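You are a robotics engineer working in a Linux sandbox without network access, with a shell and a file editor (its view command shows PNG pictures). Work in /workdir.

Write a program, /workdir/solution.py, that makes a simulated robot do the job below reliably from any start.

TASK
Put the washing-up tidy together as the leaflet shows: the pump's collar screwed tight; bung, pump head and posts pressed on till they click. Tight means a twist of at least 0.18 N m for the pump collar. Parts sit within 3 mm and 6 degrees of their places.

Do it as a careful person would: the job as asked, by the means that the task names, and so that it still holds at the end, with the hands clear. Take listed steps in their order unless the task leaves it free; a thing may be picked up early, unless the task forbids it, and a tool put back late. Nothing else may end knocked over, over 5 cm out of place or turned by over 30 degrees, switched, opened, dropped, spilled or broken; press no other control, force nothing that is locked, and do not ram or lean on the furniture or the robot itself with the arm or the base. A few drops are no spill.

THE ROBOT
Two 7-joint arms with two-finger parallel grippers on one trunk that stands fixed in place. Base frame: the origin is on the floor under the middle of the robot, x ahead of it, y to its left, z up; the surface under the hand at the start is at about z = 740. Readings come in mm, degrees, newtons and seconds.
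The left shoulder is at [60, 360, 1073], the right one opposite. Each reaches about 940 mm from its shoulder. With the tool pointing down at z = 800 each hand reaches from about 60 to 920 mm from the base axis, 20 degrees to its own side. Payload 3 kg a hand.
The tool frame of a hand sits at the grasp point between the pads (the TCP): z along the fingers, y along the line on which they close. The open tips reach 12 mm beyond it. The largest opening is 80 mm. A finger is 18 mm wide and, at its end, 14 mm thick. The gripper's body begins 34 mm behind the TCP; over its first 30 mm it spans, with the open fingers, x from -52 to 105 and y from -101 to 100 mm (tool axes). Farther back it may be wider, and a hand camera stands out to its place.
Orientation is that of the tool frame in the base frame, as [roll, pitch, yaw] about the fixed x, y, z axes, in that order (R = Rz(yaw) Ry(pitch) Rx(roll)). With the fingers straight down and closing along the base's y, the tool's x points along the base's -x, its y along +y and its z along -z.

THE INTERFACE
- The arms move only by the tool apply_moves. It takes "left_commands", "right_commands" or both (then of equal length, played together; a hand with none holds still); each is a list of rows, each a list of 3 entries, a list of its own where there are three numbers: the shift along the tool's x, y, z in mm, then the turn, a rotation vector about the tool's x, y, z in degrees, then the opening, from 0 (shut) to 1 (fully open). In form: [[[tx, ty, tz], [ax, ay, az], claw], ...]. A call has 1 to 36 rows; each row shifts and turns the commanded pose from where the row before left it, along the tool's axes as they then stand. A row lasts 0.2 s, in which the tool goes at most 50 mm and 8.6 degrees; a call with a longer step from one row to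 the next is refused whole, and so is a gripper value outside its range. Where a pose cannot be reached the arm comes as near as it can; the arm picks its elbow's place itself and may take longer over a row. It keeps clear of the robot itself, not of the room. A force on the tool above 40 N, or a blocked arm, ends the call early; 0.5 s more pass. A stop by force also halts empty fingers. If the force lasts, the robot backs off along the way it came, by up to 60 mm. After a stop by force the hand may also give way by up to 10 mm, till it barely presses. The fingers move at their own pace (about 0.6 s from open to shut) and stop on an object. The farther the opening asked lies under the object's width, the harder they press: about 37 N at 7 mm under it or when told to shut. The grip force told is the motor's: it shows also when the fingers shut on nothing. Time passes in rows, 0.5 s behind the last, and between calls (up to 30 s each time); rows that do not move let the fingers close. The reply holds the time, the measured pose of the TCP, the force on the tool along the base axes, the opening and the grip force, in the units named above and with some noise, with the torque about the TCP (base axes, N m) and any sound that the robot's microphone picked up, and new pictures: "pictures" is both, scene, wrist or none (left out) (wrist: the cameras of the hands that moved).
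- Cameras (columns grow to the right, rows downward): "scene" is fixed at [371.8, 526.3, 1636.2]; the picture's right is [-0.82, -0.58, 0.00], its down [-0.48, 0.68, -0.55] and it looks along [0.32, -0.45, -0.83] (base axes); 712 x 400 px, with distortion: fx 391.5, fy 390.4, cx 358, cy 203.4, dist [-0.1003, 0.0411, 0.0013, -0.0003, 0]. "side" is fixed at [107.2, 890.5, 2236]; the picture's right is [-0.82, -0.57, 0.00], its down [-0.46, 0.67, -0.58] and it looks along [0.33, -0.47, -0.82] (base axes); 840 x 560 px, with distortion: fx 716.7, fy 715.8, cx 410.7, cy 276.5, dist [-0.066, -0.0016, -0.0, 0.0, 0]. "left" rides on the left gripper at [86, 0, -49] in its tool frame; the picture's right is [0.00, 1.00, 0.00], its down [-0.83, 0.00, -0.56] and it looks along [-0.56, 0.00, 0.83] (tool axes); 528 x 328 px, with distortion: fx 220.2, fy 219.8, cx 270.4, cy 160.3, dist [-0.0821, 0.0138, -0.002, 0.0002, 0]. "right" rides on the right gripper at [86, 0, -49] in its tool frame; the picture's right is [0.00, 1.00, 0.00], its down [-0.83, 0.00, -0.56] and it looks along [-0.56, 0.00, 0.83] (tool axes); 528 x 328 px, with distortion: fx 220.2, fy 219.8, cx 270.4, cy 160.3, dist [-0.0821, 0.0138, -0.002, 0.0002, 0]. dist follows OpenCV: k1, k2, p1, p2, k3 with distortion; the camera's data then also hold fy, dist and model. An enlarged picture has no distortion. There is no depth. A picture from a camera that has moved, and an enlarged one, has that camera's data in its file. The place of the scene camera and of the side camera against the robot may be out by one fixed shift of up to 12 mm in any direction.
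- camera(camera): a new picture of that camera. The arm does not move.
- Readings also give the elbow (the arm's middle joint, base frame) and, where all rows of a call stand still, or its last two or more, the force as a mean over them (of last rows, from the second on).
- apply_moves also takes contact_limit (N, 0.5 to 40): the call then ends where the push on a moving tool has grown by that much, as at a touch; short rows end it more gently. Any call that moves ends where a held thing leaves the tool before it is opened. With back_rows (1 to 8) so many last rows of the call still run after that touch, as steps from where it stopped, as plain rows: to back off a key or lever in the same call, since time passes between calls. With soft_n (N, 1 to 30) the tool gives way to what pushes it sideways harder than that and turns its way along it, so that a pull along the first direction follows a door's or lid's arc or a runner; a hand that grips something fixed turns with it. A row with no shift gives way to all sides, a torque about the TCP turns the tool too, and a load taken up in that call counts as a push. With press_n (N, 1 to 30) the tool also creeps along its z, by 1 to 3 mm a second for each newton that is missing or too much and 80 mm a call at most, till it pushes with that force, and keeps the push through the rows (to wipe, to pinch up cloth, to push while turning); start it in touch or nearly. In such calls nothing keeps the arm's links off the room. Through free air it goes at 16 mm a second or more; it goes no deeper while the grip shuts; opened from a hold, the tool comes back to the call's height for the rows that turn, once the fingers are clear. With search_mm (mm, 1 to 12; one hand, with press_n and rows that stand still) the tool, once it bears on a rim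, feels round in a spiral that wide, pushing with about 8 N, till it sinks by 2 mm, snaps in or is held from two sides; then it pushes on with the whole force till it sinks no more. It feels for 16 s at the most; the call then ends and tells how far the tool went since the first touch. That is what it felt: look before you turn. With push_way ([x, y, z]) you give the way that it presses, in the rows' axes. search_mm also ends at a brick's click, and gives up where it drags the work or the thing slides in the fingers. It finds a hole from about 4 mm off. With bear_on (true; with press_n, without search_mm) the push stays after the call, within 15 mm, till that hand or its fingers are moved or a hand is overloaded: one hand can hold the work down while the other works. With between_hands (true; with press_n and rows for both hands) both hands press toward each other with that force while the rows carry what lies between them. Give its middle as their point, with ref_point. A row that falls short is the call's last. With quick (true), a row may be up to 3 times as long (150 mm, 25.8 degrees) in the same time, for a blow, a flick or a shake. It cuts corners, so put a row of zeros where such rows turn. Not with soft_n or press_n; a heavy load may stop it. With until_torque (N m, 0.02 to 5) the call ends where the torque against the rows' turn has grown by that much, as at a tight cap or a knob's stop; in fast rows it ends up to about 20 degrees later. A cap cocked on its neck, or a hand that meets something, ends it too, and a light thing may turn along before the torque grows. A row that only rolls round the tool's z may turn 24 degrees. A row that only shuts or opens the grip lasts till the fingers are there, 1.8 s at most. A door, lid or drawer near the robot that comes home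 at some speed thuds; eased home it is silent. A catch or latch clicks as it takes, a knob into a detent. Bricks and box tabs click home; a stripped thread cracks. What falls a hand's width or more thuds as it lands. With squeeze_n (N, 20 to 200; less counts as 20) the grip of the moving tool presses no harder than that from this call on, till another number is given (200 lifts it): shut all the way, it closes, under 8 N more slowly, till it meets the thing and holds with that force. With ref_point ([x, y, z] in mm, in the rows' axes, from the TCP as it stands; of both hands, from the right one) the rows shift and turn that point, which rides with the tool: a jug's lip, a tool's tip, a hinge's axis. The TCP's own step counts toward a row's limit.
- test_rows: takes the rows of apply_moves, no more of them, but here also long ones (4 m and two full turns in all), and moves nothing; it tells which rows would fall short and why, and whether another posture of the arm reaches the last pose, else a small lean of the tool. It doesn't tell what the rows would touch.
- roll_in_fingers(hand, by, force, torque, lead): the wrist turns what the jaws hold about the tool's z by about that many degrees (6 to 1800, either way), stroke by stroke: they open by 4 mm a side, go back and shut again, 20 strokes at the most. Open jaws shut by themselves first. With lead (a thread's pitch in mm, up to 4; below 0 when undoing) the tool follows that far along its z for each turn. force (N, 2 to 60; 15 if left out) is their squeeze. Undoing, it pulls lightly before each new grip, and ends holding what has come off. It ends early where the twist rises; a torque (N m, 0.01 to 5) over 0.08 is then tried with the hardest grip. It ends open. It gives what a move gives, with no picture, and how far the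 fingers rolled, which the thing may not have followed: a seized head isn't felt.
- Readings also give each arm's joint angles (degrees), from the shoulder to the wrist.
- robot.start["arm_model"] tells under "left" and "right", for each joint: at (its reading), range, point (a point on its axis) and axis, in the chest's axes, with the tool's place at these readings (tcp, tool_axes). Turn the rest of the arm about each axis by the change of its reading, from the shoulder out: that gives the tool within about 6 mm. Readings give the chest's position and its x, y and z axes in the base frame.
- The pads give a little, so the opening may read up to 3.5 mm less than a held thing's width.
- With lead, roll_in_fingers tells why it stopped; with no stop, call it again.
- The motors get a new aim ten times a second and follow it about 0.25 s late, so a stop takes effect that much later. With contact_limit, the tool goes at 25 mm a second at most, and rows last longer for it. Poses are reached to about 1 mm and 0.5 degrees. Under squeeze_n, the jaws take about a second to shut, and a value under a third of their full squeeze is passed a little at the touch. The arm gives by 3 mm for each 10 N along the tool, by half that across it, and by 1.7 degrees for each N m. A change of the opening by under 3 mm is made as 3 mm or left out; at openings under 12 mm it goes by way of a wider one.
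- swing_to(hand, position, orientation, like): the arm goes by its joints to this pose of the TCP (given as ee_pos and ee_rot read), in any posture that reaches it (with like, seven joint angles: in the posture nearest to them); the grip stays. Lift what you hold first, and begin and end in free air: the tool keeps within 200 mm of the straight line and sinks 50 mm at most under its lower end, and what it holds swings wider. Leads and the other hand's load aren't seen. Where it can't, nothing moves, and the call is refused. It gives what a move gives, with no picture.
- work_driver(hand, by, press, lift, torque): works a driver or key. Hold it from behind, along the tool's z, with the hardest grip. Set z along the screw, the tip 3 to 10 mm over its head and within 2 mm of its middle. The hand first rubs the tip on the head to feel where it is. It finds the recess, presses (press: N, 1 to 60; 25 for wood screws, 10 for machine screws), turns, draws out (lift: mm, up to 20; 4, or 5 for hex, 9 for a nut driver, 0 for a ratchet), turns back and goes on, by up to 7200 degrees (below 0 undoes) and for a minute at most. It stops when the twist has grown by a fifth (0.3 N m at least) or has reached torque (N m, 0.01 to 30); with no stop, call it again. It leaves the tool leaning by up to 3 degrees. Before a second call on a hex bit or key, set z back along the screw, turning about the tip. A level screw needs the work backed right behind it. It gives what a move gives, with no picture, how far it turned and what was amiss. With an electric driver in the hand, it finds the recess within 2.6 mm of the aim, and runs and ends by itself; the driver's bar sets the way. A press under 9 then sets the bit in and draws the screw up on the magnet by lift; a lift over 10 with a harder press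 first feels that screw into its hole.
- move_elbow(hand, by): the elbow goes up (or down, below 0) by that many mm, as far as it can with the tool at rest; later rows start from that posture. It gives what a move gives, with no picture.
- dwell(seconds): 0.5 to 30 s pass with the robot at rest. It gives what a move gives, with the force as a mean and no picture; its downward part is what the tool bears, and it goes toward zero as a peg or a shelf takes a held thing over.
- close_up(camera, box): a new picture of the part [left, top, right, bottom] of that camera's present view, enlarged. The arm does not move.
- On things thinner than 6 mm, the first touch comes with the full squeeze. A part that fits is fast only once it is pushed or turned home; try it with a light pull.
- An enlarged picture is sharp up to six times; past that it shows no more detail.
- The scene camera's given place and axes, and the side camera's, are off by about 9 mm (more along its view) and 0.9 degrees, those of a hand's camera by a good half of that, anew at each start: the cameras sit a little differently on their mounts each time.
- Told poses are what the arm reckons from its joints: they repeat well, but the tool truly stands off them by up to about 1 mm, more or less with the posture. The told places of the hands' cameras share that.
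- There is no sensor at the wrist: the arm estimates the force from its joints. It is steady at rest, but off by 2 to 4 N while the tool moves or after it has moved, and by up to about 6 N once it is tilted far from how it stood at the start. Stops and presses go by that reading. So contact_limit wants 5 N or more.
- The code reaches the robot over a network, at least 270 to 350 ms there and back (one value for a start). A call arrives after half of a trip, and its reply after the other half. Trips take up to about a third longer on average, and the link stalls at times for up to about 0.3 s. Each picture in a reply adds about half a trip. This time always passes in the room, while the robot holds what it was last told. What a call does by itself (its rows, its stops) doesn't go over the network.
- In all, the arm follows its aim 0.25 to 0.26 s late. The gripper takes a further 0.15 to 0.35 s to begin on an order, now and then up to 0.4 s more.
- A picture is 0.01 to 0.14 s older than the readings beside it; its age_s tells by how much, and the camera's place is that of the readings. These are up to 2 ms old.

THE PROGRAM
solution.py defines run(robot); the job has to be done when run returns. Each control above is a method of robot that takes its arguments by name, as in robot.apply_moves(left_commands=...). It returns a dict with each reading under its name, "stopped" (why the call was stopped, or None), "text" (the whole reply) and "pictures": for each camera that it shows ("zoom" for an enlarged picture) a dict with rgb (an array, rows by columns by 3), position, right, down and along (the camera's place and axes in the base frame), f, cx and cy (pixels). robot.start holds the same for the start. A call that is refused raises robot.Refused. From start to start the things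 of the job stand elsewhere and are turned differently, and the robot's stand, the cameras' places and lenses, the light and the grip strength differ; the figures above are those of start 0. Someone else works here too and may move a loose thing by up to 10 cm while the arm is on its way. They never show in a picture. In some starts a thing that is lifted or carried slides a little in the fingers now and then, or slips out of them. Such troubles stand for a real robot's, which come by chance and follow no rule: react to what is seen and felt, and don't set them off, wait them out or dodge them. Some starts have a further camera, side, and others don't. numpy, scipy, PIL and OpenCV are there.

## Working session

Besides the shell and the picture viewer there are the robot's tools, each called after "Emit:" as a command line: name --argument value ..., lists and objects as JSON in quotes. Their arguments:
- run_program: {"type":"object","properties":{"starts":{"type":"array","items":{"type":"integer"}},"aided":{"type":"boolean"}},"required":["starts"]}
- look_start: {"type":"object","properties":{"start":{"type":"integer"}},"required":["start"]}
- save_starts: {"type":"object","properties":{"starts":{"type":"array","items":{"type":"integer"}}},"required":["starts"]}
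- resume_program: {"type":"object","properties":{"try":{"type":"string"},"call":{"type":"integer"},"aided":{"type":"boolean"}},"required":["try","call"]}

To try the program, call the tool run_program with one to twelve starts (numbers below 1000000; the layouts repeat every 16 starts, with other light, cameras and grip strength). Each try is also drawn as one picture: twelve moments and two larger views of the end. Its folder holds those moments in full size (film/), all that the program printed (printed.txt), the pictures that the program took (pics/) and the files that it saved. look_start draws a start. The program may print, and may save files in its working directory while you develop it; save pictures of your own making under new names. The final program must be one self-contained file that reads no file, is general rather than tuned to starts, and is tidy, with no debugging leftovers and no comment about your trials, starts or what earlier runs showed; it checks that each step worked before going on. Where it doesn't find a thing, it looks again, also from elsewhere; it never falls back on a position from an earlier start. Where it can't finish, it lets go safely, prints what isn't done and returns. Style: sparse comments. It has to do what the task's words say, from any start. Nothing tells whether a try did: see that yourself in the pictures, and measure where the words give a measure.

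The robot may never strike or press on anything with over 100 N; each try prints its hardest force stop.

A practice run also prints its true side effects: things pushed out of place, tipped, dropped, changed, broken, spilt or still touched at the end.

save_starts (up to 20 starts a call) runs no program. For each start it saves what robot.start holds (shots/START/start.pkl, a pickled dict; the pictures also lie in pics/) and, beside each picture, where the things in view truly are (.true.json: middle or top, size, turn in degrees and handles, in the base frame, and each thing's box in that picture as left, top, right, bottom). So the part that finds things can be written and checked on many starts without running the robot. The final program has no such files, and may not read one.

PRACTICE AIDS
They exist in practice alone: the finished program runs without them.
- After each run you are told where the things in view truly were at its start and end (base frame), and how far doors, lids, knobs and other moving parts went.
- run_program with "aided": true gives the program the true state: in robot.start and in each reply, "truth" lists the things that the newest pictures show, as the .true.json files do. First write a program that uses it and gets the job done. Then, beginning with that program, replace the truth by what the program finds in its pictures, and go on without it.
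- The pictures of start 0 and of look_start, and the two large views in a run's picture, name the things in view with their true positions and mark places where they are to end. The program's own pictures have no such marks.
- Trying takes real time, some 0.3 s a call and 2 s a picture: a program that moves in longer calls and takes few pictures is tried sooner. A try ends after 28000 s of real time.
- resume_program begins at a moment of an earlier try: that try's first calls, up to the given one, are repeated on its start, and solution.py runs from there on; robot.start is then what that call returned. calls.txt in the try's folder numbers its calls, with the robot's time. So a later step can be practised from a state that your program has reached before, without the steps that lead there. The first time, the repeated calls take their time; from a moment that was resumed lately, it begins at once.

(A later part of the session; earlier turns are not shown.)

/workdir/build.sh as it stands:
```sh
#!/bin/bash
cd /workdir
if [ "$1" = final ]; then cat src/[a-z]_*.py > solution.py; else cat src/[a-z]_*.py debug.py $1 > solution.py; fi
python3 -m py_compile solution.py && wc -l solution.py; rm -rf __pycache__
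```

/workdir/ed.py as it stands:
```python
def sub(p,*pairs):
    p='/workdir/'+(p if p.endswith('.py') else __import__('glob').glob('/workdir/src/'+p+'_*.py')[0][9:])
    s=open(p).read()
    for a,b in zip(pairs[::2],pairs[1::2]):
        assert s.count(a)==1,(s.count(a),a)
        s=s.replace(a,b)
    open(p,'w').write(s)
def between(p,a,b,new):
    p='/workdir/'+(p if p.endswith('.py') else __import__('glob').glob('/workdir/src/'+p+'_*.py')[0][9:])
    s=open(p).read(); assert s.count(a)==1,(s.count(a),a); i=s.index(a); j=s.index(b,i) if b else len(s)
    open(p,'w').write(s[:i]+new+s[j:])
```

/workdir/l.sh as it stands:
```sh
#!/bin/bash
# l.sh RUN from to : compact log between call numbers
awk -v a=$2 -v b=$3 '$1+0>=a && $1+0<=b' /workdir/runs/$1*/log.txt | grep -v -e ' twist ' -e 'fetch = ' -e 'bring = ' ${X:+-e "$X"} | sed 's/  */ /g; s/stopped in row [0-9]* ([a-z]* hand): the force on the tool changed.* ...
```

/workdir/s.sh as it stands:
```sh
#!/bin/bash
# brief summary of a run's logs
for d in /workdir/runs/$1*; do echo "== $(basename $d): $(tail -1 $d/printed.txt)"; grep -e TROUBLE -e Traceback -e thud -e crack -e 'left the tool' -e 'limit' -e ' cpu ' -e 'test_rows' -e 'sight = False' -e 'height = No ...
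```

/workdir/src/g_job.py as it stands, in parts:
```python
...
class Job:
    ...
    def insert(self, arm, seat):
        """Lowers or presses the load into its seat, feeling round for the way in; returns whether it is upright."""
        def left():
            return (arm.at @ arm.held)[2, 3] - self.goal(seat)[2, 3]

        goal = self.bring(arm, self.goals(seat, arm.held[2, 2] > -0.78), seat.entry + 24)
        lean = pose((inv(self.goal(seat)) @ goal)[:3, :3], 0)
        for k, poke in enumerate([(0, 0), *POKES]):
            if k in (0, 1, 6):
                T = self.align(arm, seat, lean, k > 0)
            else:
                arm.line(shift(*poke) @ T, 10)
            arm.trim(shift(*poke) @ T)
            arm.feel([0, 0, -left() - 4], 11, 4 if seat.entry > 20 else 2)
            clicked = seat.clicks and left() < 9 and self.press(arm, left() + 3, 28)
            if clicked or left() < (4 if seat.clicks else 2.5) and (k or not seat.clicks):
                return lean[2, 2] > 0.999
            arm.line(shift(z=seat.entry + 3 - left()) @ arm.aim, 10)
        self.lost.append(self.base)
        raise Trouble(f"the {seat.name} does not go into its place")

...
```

```bash
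cd /workdir; for r in 67 64 65 69; do echo "=== $r"; grep -B9 -A1 TROUBLE runs/043_start$r/log.txt | sed 's/  */ /g; s/stopped in row [0-9]* ([a-z]* hand): the force on the tool changed.*/TOUCH/' | cut -c1-185; done; ./s.sh 043 | grep -e == -e swings
```

```text
=== 67
 119 198 fetch bung
 119 198 fitting = (Move(2.4 left w27 <748.3 246.6 760.1 t2.8 y138.1> -> <513.9 218.6 750.1 t83.5 y118.3>) False) [6s]
 119 198 pick bung<743.5 233.4 754.8 t85.4 y133.5> Move(2.4 left w27 <748.3 246.6 760.1 t2.8 y138.1> -> <513.9 218.6 750.1 t83.5 y118.3>)
 124 216 refit bung 0.72/0.83 moved [ 0.2 0.2 -0.1 0.8 -2.8 0.2]
 124 216 sight = True bung<743.3 233.5 755.0 t84.7 y130.7> truth-est [-0.1 0.1 0.2] tilt 96 dyaw 0.3 
 126 222 ~ apply 9 [748.2 248.2 787.9] F [0.2, 0.9, -0.1] T 0.07 w 41.1 
 131 228 ~ apply 9 [749. 246.8 759.8] F [1.0, 0.2, 0.2] T 0.12 w 41.1 
 134 234 seek bung<743.3 233.5 755.0 t84.7 y130.7>
 140 242 search = (0.90 <708.0 337.6 754.8 t85.0 y30.8>) bung [3s]
 140 242 TROUBLE the hand missed the bung
 140 242 fit_part 0
=== 64
 [-1.6 -2.2 7.9 0.1 -0.1 0.2] [ 0.6 2.5 -5.2 -0.4 0.1 -0.3] [43s]
 58 72 centre_base
 58 72 pick base<735.0 60.7 740.0 t0.0 y-175.9> Move(1.8 left w69 <759.1 74.4 775.0 t10.0 y4.1> -> <490.0 -100.0 740.0 t0.0 y-90.0>)
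 63 114 refit base 0.76/0.81 moved [0.3 0.2 0. 0. 0. 0. ]
 63 114 sight = True base<734.8 60.5 740.0 t0.0 y-175.9> truth-est [ 0.2 0.5 -0.5] tilt 0 dyaw -0.1 
 65 119 ~ apply 9 [755.1 74.9 803.6] F [0.0, 0.8, 0.8] T 0.28 w 80.1 
 70 125 ~ apply 9 [758.4 74.5 774.3] F [-0.5, 1.5, 0.5] T 0.14 w 80.1 
 73 131 seek base<734.8 60.5 740.0 t0.0 y-175.9>
 79 142 search = (1.02 <758.1 123.3 740.0 t0.0 y-172.9>) base [3s]
 79 142 TROUBLE the hand missed the base
 79 142 centre_base
=== 65
 400 843 fetch divider
 400 843 fitting = (Move(16.7 right w62 <506.0 -261.2 756.5 t28.2 y-60.3> -> <532.2 111.1 753.0 t0.0 y117.6>) True) 
 400 843 pick divider<478.6 -213.3 741.9 t86.2 y119.3> Move(16.7 right w62 <506.0 -261.2 756.5 t28.2 y-60.3> -> <532.2 111.1 753.0 t0.0 y117.6>)
 403 850 refit divider 0.49/0.71 moved [-0.1 1.8 0.7 0.5 0. 0. ]
 403 850 refit divider 0.21/0.65 moved [ 3.5 0.9 1.9 -1.1 -4.1 0.6]
 403 850 refit divider 0.06/0.73 moved [ 0.2 1.1 -1.3 0.3 0.4 -0.1]
 403 850 sight = False divider<478.6 -213.3 741.9 t86.2 y119.3> truth-est [-0.2 -1.5 0. ] tilt 85 dyaw 0.7 
 403 850 seek divider<478.6 -213.3 741.9 t86.2 y119.3>
 409 861 search = (1.24 <478.2 -213.0 742.6 t85.7 y-77.6>) divider 
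 409 861 TROUBLE the divider was not where it had been seen
 409 861 fit_part 6
=== 69
 58 74 pick base<733.4 72.9 740.0 t0.0 y-81.6> Move(4.9 left w69 <717.9 95.9 775.0 t10.0 y98.4> -> <550.0 160.0 740.0 t0.0 y150.0>)
 63 113 refit base 0.82/0.86 moved [ 0.6 0.3 0. 0. 0. -0.1]
 63 113 sight = True base<733.8 72.4 740.0 t0.0 y-81.7> truth-est [ 0.2 0.6 -0.5] tilt 0 dyaw -0.3 
 65 118 ~ apply 9 [717.4 99.7 802.3] F [-1.2, -0.5, 0.9] T 0.06 w 80.1 
 70 124 ~ apply 9 [718. 95.5 774.1] F [0.9, -0.8, -0.6] T -0.04 w 80.1 
 72 128 pick = None w 69.2 j [ 11 48 12 91 0 37 -64] 
 72 128 set_down left (<550.0 160.0 740.0 t0.0 y150.0>)
 72 128 bring left (<550.0 160.0 740.0 t0.0 y150.0>) 32
 74 132 ~ apply [689.1 109.6 841.2] F [1.2, 0.9, -0.1] T -0.1 w 20.3 stopped in row 10 (left hand): the held thing left the tool; the comma
 74 132 TROUBLE the base slipped out of the fingers
 74 132 seek base<693.8 83.3 805.6 t3.4 y-108.4>
--
 343 697 refit divider 0.84/0.57 moved [ 0.6 0.1 -0. 0. 0. 0.7]
 343 697 sight = True divider<689.1 -329.6 745.0 t0.0 y-87.3> truth-est [0.9 0.6 0.6] tilt 0 dyaw 0.3 
 345 702 ~ apply 9 [ 688. -300.9 822.1] F [0.0, -1.0, 2.0] T 0.25 w 75.4 
 350 708 ~ apply 9 [ 688.2 -318.8 801. ] F [0.3, -0.3, 2.0] T 0.3 w 75.4 
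 352 713 pick = None w 61.4 j [ -5 42 20 100 -59 65 -43] 
 352 713 fetch = right [3s]
 352 713 insert right divider
 352 713 bring right (<533.6 183.8 753.0 t0.0 y149.6>) 48
 354 719 ~ apply [588.8 -13.6 905.9] F [0.3, 0.3, 1.4] T 0.05 w 0.0 thud stopped in row 23 (right hand): the held thing left the tool; the comm
 354 719 TROUBLE the divider slipped out of the fingers
 354 719 fell_in 6 divider<593.0 -19.1 848.9 t4.3 y-53.1>
--
 427 830 ~ apply 8 [524.4 188.1 836.3] F [0.8, -2.3, 1.2] T -0.06 w 61.1 
 432 836 ~ apply 11 [526.7 190.1 835.3] F [0.9, -1.5, 1.8] T 0.02 w 61.1 TOUCH
 439 844 ~ apply 11 [525.5 191.4 835.1] F [1.7, -2.2, 3.7] T -0.03 w 61.1 TOUCH
 446 852 ~ apply 11 [523.8 190.1 812. ] F [3.4, -3.7, 4.3] T -0.03 w 61.1 TOUCH
 453 862 ~ apply 11 [523.6 190.4 811.9] F [2.6, -4.7, 3.2] T 0.08 w 61.1 TOUCH
 460 872 ~ apply 11 [522.9 189.1 812.2] F [3.7, 0.2, 3.9] T -0.09 w 61.1 TOUCH
 467 881 ~ apply 11 [522.6 188.1 835.2] F [2.8, -1.4, 1.0] T -0.03 w 61.1 TOUCH
 474 889 ~ apply 11 [523.7 186.6 836. ] F [1.0, -2.0, 2.7] T 0.22 w 61.1 TOUCH
 481 898 ~ apply 11 [523.9 188.5 812.2] F [-0.2, -0.5, 3.2] T 0.13 w 61.1 TOUCH
 482 900 TROUBLE the divider does not go into its place
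 482 900 seek base<548.9 160.5 740.0 t0.0 y149.7>
== 043_start64: The tidy is assembled.
swings 0 pokes 11 picks 13
== 043_start65: The tidy is assembled.
swings 0 pokes 15 picks 16
== 043_start66: The tidy is assembled.
swings 0 pokes 11 picks 13
== 043_start67: The tidy is assembled.
swings 0 pokes 12 picks 17
== 043_start68: The tidy is assembled.
swings 0 pokes 11 picks 13
== 043_start69: The tidy is assembled.
swings 0 pokes 25 picks 14
== 043_start70: The tidy is assembled.
swings 0 pokes 11 picks 13
== 043_start71: The tidy is assembled.
swings 0 pokes 11 picks 13
```

```bash
cd /workdir && ./l.sh 043_start69 354 520 200 | grep -v -e fit_part -e refit | head -70
```

```text
354 719 ~ apply [588.8 -13.6 905.9] F [0.3, 0.3, 1.4] T 0.05 w 0.0 thud stopped in row 23 (right hand): the held thing left the tool; the comm
354 719 TROUBLE the divider slipped out of the fingers
354 719 fell_in 6 divider<593.0 -19.1 848.9 t4.3 y-53.1>
354 719 fell_in = False 
354 719 seek divider<593.0 -19.1 848.9 t4.3 y-53.1>
362 735 search = (1.25 <605.3 -63.2 742.7 t84.7 y-72.5>) divider 
362 735 fetch divider
362 735 fitting = (Move(20.8 right w62 <635.0 -109.3 758.6 t26.8 y-58.3> -> <533.6 183.8 753.0 t0.0 y-30.4>) True) 
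362 735 pick divider<605.3 -63.2 742.7 t84.7 y-72.5> Move(20.8 right w62 <635.0 -109.3 758.6 t26.8 y-58.3> -> <533.6 183.8 753.0 t0.0 y-30.4>)
367 749 sight = True divider<606.2 -65.6 742.7 t84.7 y-70.0> truth-est [-1.1 1.3 -1.5] tilt 85 dyaw 13.0 
369 754 ~ apply 9 [ 645.8 -120.5 783.1] F [-1.2, -1.9, 0.4] T 0.36 w 76.2 
374 760 ~ apply 9 [ 637.9 -110.9 758.6] F [-0.4, -1.6, 0.7] T 0.26 w 76.2 
376 765 pick = None w 61.4 j [ -20 55 43 99 -13 48 -103] 
376 765 insert right divider
376 765 bring right (<533.6 183.8 753.0 t0.0 y149.6>) 48
379 772 inspect = v73 divider<532.6 182.7 800.0 t1.2 y-29.2> held [-0.4 -0.7 -0. -0.9 0.7 1.1] m 0.86 truth-est [ 0.7 1. -2.4] tilt 2 dyaw 0.2 
379 772 sight = True base<549.2 160.4 740.0 t0.0 y149.7> truth-est [-0.2 0.6 -0.5] tilt 0 dyaw 0.3 
381 777 ~ apply 8 [523.9 188.9 836.5] F [2.1, -1.8, 2.7] T 0.0 w 61.4 
386 783 ~ apply 11 [524.5 189.9 835.2] F [1.8, -2.8, 2.4] T 0.03 w 61.4 TOUCH
388 784 inspect = v74 divider<533.5 183.4 779.5 t0.2 y-30.0> held [-0.2 -0.6 0.1 -0.9 0.6 1.1] m 0.85 truth-est [ 0.4 0.7 -1.9] tilt 2 dyaw 0.0 
388 784 sight = True base<549.3 160.7 740.0 t0.0 y149.7> truth-est [-0.3 0.3 -0.5] tilt 0 dyaw 0.3 
390 787 ~ apply 8 [524.1 189. 836.1] F [1.9, -2.1, 1.3] T -0.03 w 61.4 
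395 793 ~ apply 11 [523.3 190.1 835. ] F [2.0, -1.3, 3.6] T 0.01 w 61.4 TOUCH
402 800 ~ apply 11 [524.8 190.3 835.2] F [2.0, -2.4, 3.2] T 0.06 w 61.4 TOUCH
409 808 ~ apply 11 [524.7 191. 835.3] F [2.1, -2.3, 3.5] T 0.04 w 61.4 TOUCH
416 816 ~ apply 11 [522.8 190.7 835. ] F [2.7, -1.5, 2.4] T -0.02 w 61.4 TOUCH
423 825 ~ apply 11 [524. 188.9 812.1] F [2.5, -2.5, 1.2] T -0.06 w 61.1 TOUCH
425 827 inspect = v75 divider<533.9 182.4 780.2 t0.2 y-30.4> held [-1.4 -0.6 0.1 -0.8 1.1 1.1] m 0.78 truth-est [ 0.1 0.5 -1.6] tilt 1 dyaw 0.4 
425 827 sight = True base<548.9 160.5 740.0 t0.0 y149.7> truth-est [ 0.1 0.5 -0.5] tilt 0 dyaw 0.3 
427 830 ~ apply 8 [524.4 188.1 836.3] F [0.8, -2.3, 1.2] T -0.06 w 61.1 
432 836 ~ apply 11 [526.7 190.1 835.3] F [0.9, -1.5, 1.8] T 0.02 w 61.1 TOUCH
439 844 ~ apply 11 [525.5 191.4 835.1] F [1.7, -2.2, 3.7] T -0.03 w 61.1 TOUCH
446 852 ~ apply 11 [523.8 190.1 812. ] F [3.4, -3.7, 4.3] T -0.03 w 61.1 TOUCH
453 862 ~ apply 11 [523.6 190.4 811.9] F [2.6, -4.7, 3.2] T 0.08 w 61.1 TOUCH
460 872 ~ apply 11 [522.9 189.1 812.2] F [3.7, 0.2, 3.9] T -0.09 w 61.1 TOUCH
467 881 ~ apply 11 [522.6 188.1 835.2] F [2.8, -1.4, 1.0] T -0.03 w 61.1 TOUCH
474 889 ~ apply 11 [523.7 186.6 836. ] F [1.0, -2.0, 2.7] T 0.22 w 61.1 TOUCH
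481 898 ~ apply 11 [523.9 188.5 812.2] F [-0.2, -0.5, 3.2] T 0.13 w 61.1 TOUCH
482 900 TROUBLE the divider does not go into its place
482 900 seek base<548.9 160.5 740.0 t0.0 y149.7>
491 921 search = (1.02 <548.6 161.1 740.0 t0.0 y149.8>) base [4s]
491 921 insert right divider
491 921 bring right (<533.0 184.0 753.0 t0.0 y149.8>) 48
496 938 inspect = v78 divider<534.9 183.5 798.9 t1.0 y-30.6> held [ 1.2 -0.3 -1.8 -0.4 0.3 0.5] m 0.99 truth-est [-0.3 -0.4 -0.3] tilt 2 dyaw -0.4 
496 938 sight = True base<548.9 160.6 740.0 t0.0 y149.9> truth-est [ 0.1 0.4 -0.5] tilt 0 dyaw 0.1 
498 942 ~ apply 8 [522.8 190.3 839. ] F [2.2, -1.9, 1.6] T 0.04 w 61.1 
503 949 ~ apply 11 [522.8 190.3 812.5] F [1.6, -2.1, 11.4] T -0.04 w 61.1 
503 949 insert = True 
505 953 secure 6
506 953 height = -0.51 divider<533.4 183.4 752.5 t2.4 y-30.3> m 0.90 truth-est [-0.6 1.1 1.1] tilt 2 dyaw 0.3 
506 953 fetch cup
506 953 fitting = (Move(0.7 left w52 <506.6 -14.1 802.0 t0.0 y127.5> -> <478.8 215.1 753.0 t0.0 y-60.1>) True) 
506 953 pick cup<506.6 -14.1 740.0 t0.0 y7.5> Move(0.7 left w52 <506.6 -14.1 802.0 t0.0 y127.5> -> <478.8 215.1 753.0 t0.0 y-60.1>)
511 967 sight = True cup<507.1 -13.9 739.9 t0.0 y7.5> truth-est [-0.1 -0.1 0.2] tilt 0 dyaw 3.5 
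513 971 ~ apply 9 [506.5 -14.7 829.5] F [-2.4, 1.7, 0.4] T 0.05 w 65.8 
518 978 ~ apply 9 [507.2 -13.8 802.7] F [-2.0, 1.0, 1.2] T 0.06 w 65.8 
520 982 pick = None w 51.5 j [ 22 29 17 120 -15 33 -2] 
520 982 insert left cup
520 982 bring left (<478.8 215.1 753.0 t0.0 y149.9>) 35
```

```bash
cd /workdir && python3 - <<'EOF'
from ed import *
sub('g', "if clicked or left() < (4 if seat.clicks else 2.5) and (k or not seat.clicks):",
         "if clicked or (k and left() < 4 if seat.clicks else left() < min(4, 2.5 + k / 4)):")
EOF
./build.sh
```

```text
2265 solution.py
```

Emit:
run_program --starts '[72,73,74,75,76,77,78,79]' --aided true

```text
start 72: the simulator could not run this start; take another

start 73: the simulator could not run this start; take another

start 74: the simulator could not run this start; take another

start 75: the simulator could not run this start; take another

start 76: the simulator could not run this start; take another

start 77: the simulator could not run this start; take another

start 78: the simulator could not run this start; take another

start 79: the simulator could not run this start; take another
```

```bash
cd /workdir && ls runs | tail -10 && wc -l solution.py && python3 -m py_compile solution.py && echo compiles; rm -rf __pycache__; grep -n 'if clicked or' solution.py; df -h /workdir /tmp | cat; du -sh runs; free -m
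```

```text
043_start70
043_start71
044_start72
044_start73
044_start74
044_start75
044_start76
044_start77
044_start78
044_start79
2265 solution.py
compiles
1826:            if clicked or (k and left() < 4 if seat.clicks else left() < min(4, 2.5 + k / 4)):
Filesystem      Size  Used Avail Use% Mounted on
/dev/vda        252G  6.0G   76G   8% /
/dev/vda        252G  6.0G   76G   8% /
4.5G	runs
               total        used        free      shared  buff/cache   available
Mem:            3984         333        3694          13         161        3651
Swap:              0           0           0
```

```bash
cd /workdir && ls && cat build.sh && wc -l src/*.py && ls runs | tail -5 && df -h /workdir | tail -1
```

```text
align.pkl
bench.py
bench_mk.py
build.sh
debug.py
dev.py
drop.py
drop2.py
dry.py
dx.py
e1.py
e2.py
e3.py
e4.py
ed.py
explore2.py
explore_lib.py
far.py
l.sh
lib.py
m1.py
m2.py
m3.py
m4.py
m5.py
m6.py
m7.py
m8.py
mont.py
o1
o2
par_base.pkl
par_base2.pkl
par_base3_18.6.pkl
par_base3_19.3.pkl
par_base3_20.5.pkl
pf.py
pics
pl.py
r.sh
rec.py
runs
s.sh
shots
skew.py
solution.py
src
src_0
start0
sv.py
t.py
t1.py
t10.py
t11.py
t12.py
t13.py
t14.py
t15.py
t2.py
t3.py
t4.py
t5.py
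t6.py
t7.py
t8.py
t9.py
topmap.py
tt.py
tt2.py
v
x.py
#!/bin/bash
cd /workdir
if [ "$1" = final ]; then cat src/[a-z]_*.py > solution.py; else cat src/[a-z]_*.py debug.py $1 > solution.py; fi
python3 -m py_compile solution.py && wc -l solution.py; rm -rf __pycache__
   282 src/a_geom.py
   197 src/b_models.py
   294 src/c_vision.py
   269 src/d_find.py
   196 src/e_arm.py
   231 src/f_plan.py
   700 src/g_job.py
  2169 total
044_start75
044_start76
044_start77
044_start78
044_start79
/dev/vda        252G  6.0G   76G   8% /
```

```bash
cd /workdir && ./build.sh final && sed -n 1,480p solution.py
```

```text
2169 solution.py
"""Assembles the washing-up tidy. Lengths are mm, angles degrees, poses 4x4 matrices."""
import collections
import contextlib
import copy
import functools
import itertools

import cv2
import numpy as np
from scipy.ndimage import maximum_filter1d
from scipy.optimize import least_squares
from scipy.spatial import ConvexHull, cKDTree
from scipy.spatial.transform import Rotation

UP = np.array([0.0, 0.0, 1.0])
TABLE = 740.0


# ---------------------------------------------------------------- poses

def shift(x=0.0, y=0.0, z=0.0):
    T = np.eye(4)
    T[:3, 3] = x, y, z
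    return T


def turn(axis, angle):
    i, j = {"x": (1, 2), "y": (2, 0), "z": (0, 1)}[axis]
    c, s = np.cos(np.radians(angle)), np.sin(np.radians(angle))
    T = np.eye(4)
    T[i, i], T[i, j], T[j, i], T[j, j] = c, -s, s, c
    return T


def pose(R, p):
    T = np.eye(4)
    T[:3, :3], T[:3, 3] = R, p
    return T


def inv(T):
    return pose(T[:3, :3].T, -T[:3, :3].T @ T[:3, 3])


def apply(T, points):
    return np.asarray(points, float) @ T[:3, :3].T + T[:3, 3]


def rotation(vector):
    return Rotation.from_rotvec(vector, degrees=True).as_matrix()


def rotvec(R):
    return Rotation.from_matrix(R[:3, :3]).as_rotvec(degrees=True)


def step(d):
    return pose(rotation(d[3:]), d[:3])


def unstep(T):
    return np.r_[T[:3, 3], rotvec(T)]


def unit(v):
    return v / np.maximum(np.linalg.norm(v, axis=-1, keepdims=True), 1e-9)


def angle(a, b):
    return float(np.degrees(np.arccos(np.clip(unit(a) @ unit(b), -1, 1))))


def aligning(a, b):
    """The least rotation that takes direction a to b."""
    axis = np.cross(a, b)
    if np.linalg.norm(axis) < 1e-9:
        axis = np.cross(a, [0.6, 0.8, 0.01])
    return rotation(unit(axis) * angle(a, b))


def heading(v):
    return float(np.degrees(np.arctan2(v[1], v[0])))


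def wrap(a, period=360):
    return (a + period / 2) % period - period / 2


def flat(T):
    return shift(*T[:2, 3], TABLE) @ turn("z", heading(T[:, 0]))


def gap(A, B):
    d = unstep(inv(A) @ B)
    return np.linalg.norm(d[:3]), np.linalg.norm(d[3:])


# ---------------------------------------------------------------- solids

def spread(length, pitch):
    n = max(1, int(round(length / pitch)))
    return (np.arange(n) + 0.5) / n


class Box:
    def __init__(self, x, y, z, radius=0.0, frame=np.eye(4)):
        limits = np.array([x, y, z], float)
        self.frame = frame @ shift(*limits.mean(1))
        self.half = np.abs(limits[:, 1] - limits[:, 0]) / 2
        self.radius = radius
        self.length = 8 * self.half.sum()

    def edges(self, eye, pitch):
        core = self.half - self.radius
        points, tangents = [], []
        for k in range(3):
            i, j = (k + 1) % 3, (k + 2) % 3
            along = (spread(2 * core[k], pitch) * 2 - 1) * core[k]
            for a, b in itertools.product((-1, 1), repeat=2):
                corner = np.array([a * core[i], b * core[j]])
                offsets = [np.zeros(2)]
                if self.radius:
                    v = eye[[i, j]] - corner
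                    half = np.arccos(min(1, self.radius / np.linalg.norm(v)))
                    limbs = np.arctan2(v[1], v[0]) + np.array([-half, half])
                    offsets = [n for n in np.c_[np.cos(limbs), np.sin(limbs)] if n[0] * a > 0 and n[1] * b > 0]
                for n in offsets:
                    p = np.zeros((len(along), 3))
                    p[:, k], p[:, [i, j]] = along, corner + n * self.radius
                    points.append(p)
                    tangents.append(np.tile(np.eye(3)[k], (len(p), 1)))
        return np.vstack(points + [np.zeros((0, 3))]), np.vstack(tangents + [np.zeros((0, 3))])

    def hit(self, eye, rays):
        rays, best = np.where(np.abs(rays) < 1e-9, 1e-9, rays), np.inf
        for inset in [*(1 - np.eye(3)), 0.45] if self.radius > 2 else [0.45]:
            half = np.maximum(self.half - 0.05 - inset * self.radius, 0.01)
            a, b = (-half - eye) / rays, (half - eye) / rays
            near, far = np.minimum(a, b).max(1), np.maximum(a, b).min(1)
            best = np.minimum(best, np.where((near < far) & (near > 0), near, np.inf))
        return best

    def distance(self, p):
        q = np.abs(p) - self.half + self.radius
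        return np.linalg.norm(np.maximum(q, 0), axis=-1) + np.minimum(q.max(-1), 0) - self.radius

    def hulls(self):
        return [np.array(list(itertools.product((-1, 1), repeat=3))) * (self.half - 0.3 * self.radius)]

    def skin(self, pitch):
        axes = [np.linspace(-h, h, int(2 * h / pitch) + 2) for h in self.half - 0.25 * self.radius]
        p = np.stack(np.meshgrid(*axes), -1).reshape(-1, 3)
        return p[(np.abs(p) > self.half - 0.25 * self.radius - 1e-6).any(1)]


class Lathe:
    """A solid turned about z from a profile of (radius, z) corners."""

    def __init__(self, profile, frame=np.eye(4)):
        self.frame = frame
        self.profile = np.array(profile, float)
        self.sides = np.c_[self.profile[:-1], self.profile[1:]]
        self.half = np.array([self.profile[:, 0].max()] * 2 + [np.abs(self.profile[:, 1]).max()])
        self.length = 2 * np.pi * self.profile[:, 0].sum() + 2 * np.abs(np.diff(self.profile[:, 1])).sum()
        self.drums = [(max(r0, r1), min(z0, z1), max(z0, z1)) for r0, z0, r1, z1 in self.sides if z1 > z0]

    @staticmethod
    def ring(r, z, a):
        return np.c_[r * np.cos(a), r * np.sin(a), np.broadcast_to(z, np.broadcast(r, z, a).shape)]

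    def edges(self, eye, pitch):
        points, tangents = [], []
        for r, z in self.profile:
            if r > 0:
                a = spread(max(2 * np.pi * r, 12 * pitch), pitch) * 2 * np.pi
                points.append(self.ring(r, z, a))
                tangents.append(self.ring(1, 0, a + np.pi / 2))
        for r0, z0, r1, z1 in self.sides:
            if z1 - z0 > 1.2:
                c = (r0 + (eye[2] - z0) * (r1 - r0) / (z1 - z0)) / max(np.hypot(*eye[:2]), 1e-6)
                if abs(c) < 1:
                    s = spread(z1 - z0, pitch * 0.7)
                    for a in np.arctan2(eye[1], eye[0]) + np.array([-1, 1]) * np.arccos(c):
                        points.append(self.ring(r0 + s * (r1 - r0), z0 + s * (z1 - z0), a))
                        tangents.append(np.tile(unit(self.ring(r1 - r0, z1 - z0, a)), (len(s), 1)))
        return np.vstack(points), np.vstack(tangents)

    def hit(self, eye, rays):
        best = np.full(len(rays), np.inf)
        dz = np.where(np.abs(rays[:, 2]) < 1e-9, 1e-9, rays[:, 2])
        dd, ed, ee = (rays[:, :2] ** 2).sum(1), rays[:, :2] @ eye[:2], eye[:2] @ eye[:2]
        for r0, z0, r1, z1 in self.sides:
            if abs(z1 - z0) < 1e-6:
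                t = (z0 - eye[2]) / dz
                rr = ee + 2 * t * ed + t * t * dd
                found = [(t, (rr >= min(r0, r1) ** 2) & (rr <= max(r0, r1) ** 2))]
            else:
                slope = (r1 - r0) / (z1 - z0)
                r = r0 + slope * (eye[2] - z0) - 0.02 * np.sign(z1 - z0)
                a, b, c = dd - (slope * dz) ** 2 + 1e-12, ed - r * slope * dz, ee - r * r
                root = np.sqrt(np.maximum(b * b - a * c, 0))
                found = [(t, (root > 0) & ((eye[2] + t * dz - z0) * (eye[2] + t * dz - z1) <= 0))
                         for t in ((-b - root) / a, (-b + root) / a)]
            for t, on in found:
                best = np.where(on & (t > 0) & (t < best), t, best)
        return best

    def distance(self, p):
        radial, best = np.hypot(p[..., 0], p[..., 1]), np.full(p.shape[:-1], np.inf)
        for r, z0, z1 in self.drums:
            a, b = radial - r, np.maximum(z0 - p[..., 2], p[..., 2] - z1)
            best = np.minimum(best, np.hypot(np.maximum(a, 0), np.maximum(b, 0)) + np.minimum(np.maximum(a, b), 0))
        return best

    def hulls(self):
        a = np.arange(16) * np.pi / 8
        return [np.r_[self.ring(r0, z0, a), self.ring(r1, z1, a)] for r0, z0, r1, z1 in self.sides if z1 > z0]

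    def skin(self, pitch):
        points = []
        for r0, z0, r1, z1 in self.sides:
            for s in np.linspace(0, 1, int(np.hypot(r1 - r0, z1 - z0) / pitch) + 2)[:-1]:
                r = r0 + s * (r1 - r0)
                a = spread(2 * np.pi * r, min(pitch, r + 0.1)) * 2 * np.pi
                points.append(self.ring(r, z0 + s * (z1 - z0), a))
        return np.vstack(points)


def rod(radius, z0, z1, frame=np.eye(4)):
    return Lathe([(0, z0), (radius, z0), (radius, z1), (0, z1)], frame)


class Shape:
    def __init__(self, *solids):
        self.solids = solids
        self.backs = [inv(s.frame) for s in solids]
        self.hulls = [apply(s.frame, h) for s in solids for h in s.hulls()]
        self.corners = np.vstack(self.hulls)
        self.middle = (self.corners.min(0) + self.corners.max(0)) / 2
        self.reach = np.linalg.norm(self.corners - self.middle, axis=1).max()
        self.length = sum(s.length for s in solids)
        self.skins = {}

    def carrying(self, riders):
        """One shape made of this one and of others at poses in its frame."""
        solids = list(self.solids)
        for shape, T in riders:
            for solid in shape.solids:
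                solids.append(copy.copy(solid))
                solids[-1].frame = T @ solid.frame
        return Shape(*solids) if riders else self

    def skin(self, pitch):
        if pitch not in self.skins:
            p = np.vstack([apply(s.frame, s.skin(pitch)) for s in self.solids])
            self.skins[pitch] = p[np.unique(np.round(p / (0.5 * pitch)), axis=0, return_index=True)[1]]
        return self.skins[pitch]

    def distance(self, points):
        return np.min([s.distance(apply(b, points)) for s, b in zip(self.solids, self.backs)], axis=0)

    def hides(self, eye, points, slack=0.4):
        length = np.linalg.norm(points - eye, axis=1)
        rays = (points - eye) / length[:, None]
        hidden = np.zeros(len(points), bool)
        for solid, back in zip(self.solids, self.backs):
            e, r = apply(back, eye), rays @ back[:3, :3].T
            near = np.flatnonzero(~hidden & (e @ e - (r @ e) ** 2 < solid.half @ solid.half))
            if len(near):
                hidden[near] = solid.hit(e, r[near]) < length[near] - slack
        return hidden

    def edges(self, eye, pitch):
        """Points and tangents of the creases and outlines that are seen from the eye."""
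        points, tangents = [], []
        for solid, back in zip(self.solids, self.backs):
            p, t = solid.edges(apply(back, eye), pitch)
            points.append(apply(solid.frame, p))
            tangents.append(t @ solid.frame[:3, :3].T)
        points, tangents = np.vstack(points), np.vstack(tangents)
        seen = ~self.hides(eye, points)
        return points[seen], tangents[seen]


# ---------------------------------------------------------------- the kit and the hand

def walls(x, y, thick, z, frame=np.eye(4)):
    return ([Box((-x, x), (s * (y - thick), s * y), z, frame=frame) for s in (1, -1)]
            + [Box((s * (x - thick), s * x), (-y, y), z, frame=frame) for s in (1, -1)])


def socket(x, y, top, mouth):
    return Lathe([(8.85, FLOOR), (8.85, top), (mouth, top), (4.3, top - 1.3), (4.3, FLOOR)], shift(x, y))


def channel(x, side):
    at = shift(x, ROW)
    cheeks = [Box((s * 2.55, s * 5.25), (side * 25.1, side * 34.3), (FLOOR, 36.6), frame=at) for s in (1, -1)]
    return cheeks + [Box((-5.25, 5.25), (side * 31.7, side * 34.3), (FLOOR, 36.6), frame=at)]


def tray(x, y, *fixtures):
    return Shape(Box((-x, x), (-y, y), (0, 5)), *walls(x, y, 3, (4, 8.5)), *fixtures)


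FLOOR, ROW, WELL, SLOT, RING, BOSS = 13.0, -12.0, -88.0, 25.0, 88.0, (105.0, 42.0)

BASE = Shape(
    Box((-127, 127), (-58.6, 58.6), (0, FLOOR), 1.5), *walls(128.95, 58.95, 2.7, (FLOOR - 1, 18)),
    *walls(31.45, 31.45, 2.7, (FLOOR, 34.4), shift(WELL, ROW)),
    *[solid for x in (-SLOT, SLOT) for side in (1, -1) for solid in channel(x, side)],
    socket(-BOSS[0], BOSS[1], 26.5, 4.6), socket(*BOSS, 26.5, 4.6), socket(0, ROW, 20.7, 5.3),
    Lathe([(29.9, FLOOR), (29.9, 23.9), (26.65, 23.9), (26.65, FLOOR)], shift(RING, ROW)))
FLASK = Shape(
    Box((-28.1, 28.1), (-28.1, 28.1), (0, 83), 5.8), Lathe([(13.8, 83), (13.8, 95.8), (8.7, 95.8), (8.7, 83)]),
    *[Box((-18, 18), (28.05, 28.15), (35.5, 65.6), frame=turn("z", a)) for a in (0, 90, 180, 270)])
BUNG = Shape(Lathe([(0, 0), (3, 0), (4, 1), (4, 7), (9, 7), (9, 10), (7, 10), (7, 24.6), (6, 25.9), (0, 25.9)]))
TUBE = Shape(Lathe([(0, 0), (2.9, 0), (2.9, 45.5), (7.8, 53), (7.8, 82), (13.55, 82), (13.55, 85.1), (7.5, 85.1),
                    (7.5, 105), (6.45, 106), (4, 106), (4, 118.7), (2.8, 120), (0, 120)]))
COLLAR = Shape(Lathe([(14.5, 15), (14.5, 0), (18, 0), (18, 16.9), (17, 18), (8.1, 18), (8.1, 15), (14.5, 15)]))
HEAD = Shape(
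    Lathe([(0, 13), (4.3, 13), (4.3, 0), (8.7, 0), (8.7, 16.3), (12.9, 16.3), (12.9, 26), (10.9, 28), (0, 28)]),
    rod(3.4, 10, 29.3, shift(z=22) @ turn("x", 90)), rod(3.4, 1, 9.5, shift(0, -29.3, 22) @ turn("x", 128)))
CUP = Shape(Lathe([(0, 0), (26, 0), (26, 77.7), (23, 77.7), (23, 3), (0, 3)]))
DIVIDER = Shape(Box((-6, 6), (-31, 31), (52, 64), 4), Box((-1.9, 1.9), (-31.1, 31.1), (0, 53)))
POST = Shape(Lathe([(0, 0), (2.5, 0), (4, 1.5), (4, 12), (6.45, 12), (6.45, 148.4), (4, 148.4), (4, 161.3), (2.3, 163),
                    (0, 163)]))
BAR = Shape(Box((-118, 118), (-9, 9), (0, 12)),
            *[Lathe([(4.8, 12.02), (4.8, -0.02)], shift(s * BOSS[0])) for s in (1, -1)])
# Where the trays' holders keep the parts that cannot stand alone.
HOLDERS = {"pump tray": {"tube": [shift(50, 76, 9)]},
           "rail tray": {"post": [shift(x, 95, 5) for x in (30, 85)], "divider": [shift(x, -15, 5) for x in (-40, 40)],
                         "bar": [shift(0, -100, 12)]}}
PUMP_TRAY = tray(105, 115, Lathe([(12.4, 5), (12.4, 91), (8.5, 91), (8.5, 5)], shift(50, 76)),
                 Lathe([(7.5, 5), (7.5, 13), (4.5, 13), (4.5, 5)], shift(69, -28)), rod(3.8, 5, 15, shift(5, -38)))
RAIL_TRAY = tray(127.5, 125, *[rod(8.5, 5, 19, shift(x, 95)) for x in (30, 85)],
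                 *[Box((x - 5.5, x + 5.5), (y - 5, y + 5), (5, 17)) for x in (-40, 40) for y in (-45, 15)],
                 *[Box((x - 4, x + 4), (-115, -85), (5, 12)) for x in (-62, 62)])
LEAFLET = Shape(Box((-210, 210), (0, 3), (0, 297), frame=shift(0, -96, 1) @ turn("x", -27)))
WALL = Shape(Box((-900, 900), (98, 99), (0, 400)))

DOWN = turn("y", 180)
MOUNT = shift(86, 0, -49) @ turn("y", -34.2) @ turn("z", 90)
PALM = Shape(Box((-23, 23), (-103, 103), (-112, -34), 5), Box((-53, -22), (-16, 16), (-84, -42)),
             Box((75, 114), (-16, 16), (-89, -47)), Box((20, 80), (-9, 9), (-104, -68)),
             rod(46, -260, -105), Box((-22, 22), (-92, 92), (-170, -112)))
FOREARM = Shape(rod(72, -72, 260))


@functools.lru_cache(None)
def fingers(opening):
    y = opening / 2
    return Shape(*[Box((-half, half), (s * (y + inner), s * (y + outer)), z) for s in (1, -1)
                   for half, inner, outer, z in ((9.3, 0, 14.5, (-9, 12.3)), (10, 9, 20, (-17, -8)),
                                                 (10.5, 13, 25, (-26, -16)), (11, 10, 28, (-36, -25)))])


def reach_past(pitch):
    """How far the fingertips reach past the TCP along a line at this angle to the fingers."""
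    return 12.3 * abs(np.cos(np.radians(pitch))) + 9.3 * abs(np.sin(np.radians(pitch)))


def holds(width, height, pitches, sink=99, at=np.eye(4), cost=0.0):
    """Tool poses that close along y on the z axis at a height, with the fingertips at most sink past that axis."""
    found = []
    for pitch in {sign * p for p in pitches for sign in (1, -1)}:
        back = max(0, reach_past(90 - pitch) - sink) * np.sign(pitch)
        found.append((at @ shift(-back, 0, height) @ turn("y", -pitch) @ DOWN, width, cost))
    return found


def askew(width, height, pitches, sink, skew):
    """Holds that close at a slant to the z axis, for a thing that lies too far away to be taken squarely."""
    wide = (width + 18.6 * np.sin(np.radians(skew))) / np.cos(np.radians(skew))
    return [grip for s in (1, -1) for grip in holds(wide, 0, pitches, sink, shift(z=height) @ turn("x", s * skew), 10)]


def resting(shape, R):
    """A shape's pose when it lies turned by R with its middle over the origin."""
    x, y, _ = apply(R, shape.middle)
    return shift(-x, -y, -apply(R, shape.corners)[:, 2].min()) @ R


def pinches(shape, R, yaws=range(0, 360, 15), tips=2.2, cost=1):
    """Holds from every side on a small thing that lies turned by R."""
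    found, rest = [], resting(shape, R)
    for yaw, pitch in itertools.product(yaws, (0, 22, -22, 42)):
        across = apply(turn("z", -yaw) @ rest, shape.corners)[:, 1]
        at = turn("z", yaw) @ shift(0, (across.max() + across.min()) / 2, tips + reach_past(pitch))
        oblique = abs(np.sin(np.radians(2 * yaw)))
        found.append((inv(rest) @ at @ turn("y", pitch) @ DOWN, np.ptp(across), cost + oblique))
    return found


class Kind:
    """A sort of thing: how it looks, which turns leave it the same, how it may lie and where it can be held.

    One that stands can be set down upright; one that is let go tipped falls onto its side."""

    def __init__(self, name, shape, colour, vivid, fold, lies=(), grips=(), guesses=4, stands=True, tipped=()):
        self.name, self.shape, self.colour, self.vivid, self.fold = name, shape, colour, vivid, fold
        self.twins = np.array([turn("z", 360 * k / fold) for k in range(fold)])
        self.rests = [resting(shape, R) for R in (np.eye(4), *lies)]
        self.laid, self.tipped = self.rests[0 if stands else 1:], [resting(shape, R) for R in tipped]
        self.grips, self.guesses = grips, guesses
        self.thinnest = min((width for _, width, _ in grips), default=0)

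    def yaws(self, rest):
        span = 360 / self.fold if abs(self.rests[rest][2, 2]) > 0.99 else 360
        radius = np.hypot(*apply(self.rests[rest], self.shape.corners)[:, :2].T).max()
        return spread(np.radians(span) * max(radius, 22), 11) * span

    def at_rest(self, T):
        return any(abs(angle(T[:3, 2], UP) - angle(rest[:3, 2], UP)) < 1.5 for rest in self.rests)

    def nearest(self, goal, T):
        """The goal, turned about its z as near to T as the symmetry allows."""
        yaw = heading((inv(goal) @ T)[:, 0])
        return goal @ turn("z", yaw if self.fold == ROUND else yaw - wrap(yaw, 360 / self.fold))


ROUND = 24
ON_SIDE, OVER, ACROSS = turn("x", 90), turn("x", 180), turn("z", 90)
ASIDE = [turn("y", s * 80) @ turn("z", s * 20) for s in (1, -1)]
STEEP, SLANT, LYING = (0, 10, 20, 30), (45,), (70, 90, 110)
KINDS = {kind.name: kind for kind in (
    Kind("base", BASE, "green", 1.0, 1, grips=[
        *[grip for yaw in (0, 180) for x in (-SLOT, SLOT)
          for grip in holds(68.6, 33, (0,), at=shift(x, ROW) @ turn("z", yaw))
          + holds(68.6, 35, (10, 20), at=shift(x, ROW) @ turn("z", yaw))],
        *[grip for yaw in (0, 180) for grip in holds(63, 33, (0, 15), at=shift(WELL, ROW) @ turn("z", yaw), cost=4)]]),
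    Kind("leaflet", LEAFLET, "white", 1.0, 1),
    Kind("pump tray", PUMP_TRAY, "tan", 0.4, 1, guesses=3),
    Kind("rail tray", RAIL_TRAY, "tan", 0.4, 1, guesses=3),
    Kind("flask", FLASK, "amber", 1.0, 4, [ON_SIDE],
         holds(56, 72, STEEP) + holds(56, 68, (40, 50), 5) + holds(56, 72, (45, 55), 0, cost=3)
         + holds(56, 45, LYING, cost=1) + holds(56, 20, LYING, cost=4) + holds(56, 70, LYING, cost=4)
         + holds(56, 14, (130, 145), 3, cost=5) + askew(56, 24, (132,), 0, 24) + askew(56, 59, (48,), 0, 24)
         + [grip for yaw in range(0, 90, 10) for pitch in (25, 40, 50, 60)
            for grip in holds(27.6, 85.5 + reach_past(pitch), (pitch,), at=turn("z", yaw), cost=3)]),
    Kind("cup", CUP, "white", 0.6, ROUND, [ON_SIDE, OVER],
         holds(52, 62, STEEP + SLANT + (60,)) + holds(52, 13, (120, 135, 160, 180))
         + askew(52, 22, (132,), 3, 26) + askew(52, 56, (48,), 3, 26)
         + [grip for z in (15, 39, 63) for grip in holds(52, z, LYING, cost=abs(z - 39) / 10)]),
    Kind("divider", DIVIDER, "white", 0.6, 2, [turn("y", 86)],
         [grip for y in (0, -18, 18)
          for grip in holds(11.5, 59, STEEP + SLANT, at=shift(y=y) @ ACROSS, cost=abs(y) / 9)]
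         + holds(62, 55, STEEP, cost=1) + holds(62, 56, (39, 58), 4.5, cost=3)
         + holds(62, 52, (66, 86, 106), 4.2, cost=3) + pinches(DIVIDER, turn("y", 86), (90, 270), 1.1, 8),
         stands=False),
    Kind("tube", TUBE, "white", 0.6, ROUND, [turn("x", 83)],
         holds(14.6, 100, (0, 10)) + holds(14.6, 102, (20, 30)) + holds(14.6, 102, (36, 45, 56, 83), 12)
         + holds(15.6, 66, (63, 83, 103), 9) + holds(5.8, 30, (83,), 5, cost=5) + holds(15.6, 66, (125,), 6, cost=5)
         + askew(15.6, 68, (45, 125), 5, 42), stands=False),
    Kind("collar", COLLAR, "gold", 1.0, ROUND, [ON_SIDE, OVER],
         holds(36, 18.5, STEEP) + holds(36, 13, SLANT + (60,), cost=2) + holds(36, 17.5, SLANT) + holds(36, 9, LYING)
         + holds(36, 1, (131, 160, 180)) + pinches(COLLAR, ON_SIDE, (0, 180), 9), tipped=[turn("x", 106)]),
    Kind("head", HEAD, "black", 1.0, 1, [OVER, *ASIDE],
         [grip for yaw in (-30, -15, 0, 15, 30) for side in (90, 270)
          for grip in holds(26, 23, STEEP + SLANT, at=turn("z", side + yaw), cost=abs(yaw) / 20)]
         + [grip for yaw in (-20, 0, 20, 160, 180, 200)
            for grip in holds(17.4, 3, (50, 60, 80, 128), 7.5, turn("z", yaw), 2)]
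         + [grip for yaw in range(0, 360, 30) for grip in holds(17.4, 3, (180,), at=turn("z", yaw), cost=2)]
         + [grip for R in ASIDE for grip in pinches(HEAD, R, (90, 270), cost=5)],
         tipped=[turn("y", 104), turn("y", -104)]),
    Kind("bung", BUNG, "red", 1.0, ROUND, [turn("x", 96.5), OVER],
         holds(14, 24, (0, 10)) + holds(14, 26, (20, 30)) + holds(14, 24.5, (48,), 5.5)
         + holds(18, 5, (135, 180), 7, cost=3) + pinches(BUNG, turn("x", 96.5)),
         guesses=6, stands=False, tipped=[turn("x", 118)]),
    Kind("post", POST, "steel", 0.2, ROUND, [ON_SIDE],
         holds(13, 139, STEEP) + holds(13, 135, SLANT + (62,), 5) + holds(13, 28, (118, 135), 5)
         + askew(13, 125, (50,), 4.5, 42) + askew(13, 38, (130,), 4.5, 42)
         + [grip for z in range(32, 140, 25) for grip in holds(13, z, LYING, 5, cost=abs(z - 82) / 8)],
         guesses=10, stands=False),
    Kind("bar", BAR, "bamboo", 0.3, 2, [ON_SIDE],
         [grip for x in (-42, -60, -80, 0, 40, 80) for z in (9, 13.7, 16.5)
          for grip in holds(18, z, (0, 10, 20, 35), at=shift(x), cost=abs(x + 42) / 10 + z / 8)],
         guesses=10))}
TRAYS, PARTS = list(KINDS.values())[2:4], list(KINDS.values())[4:]
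```

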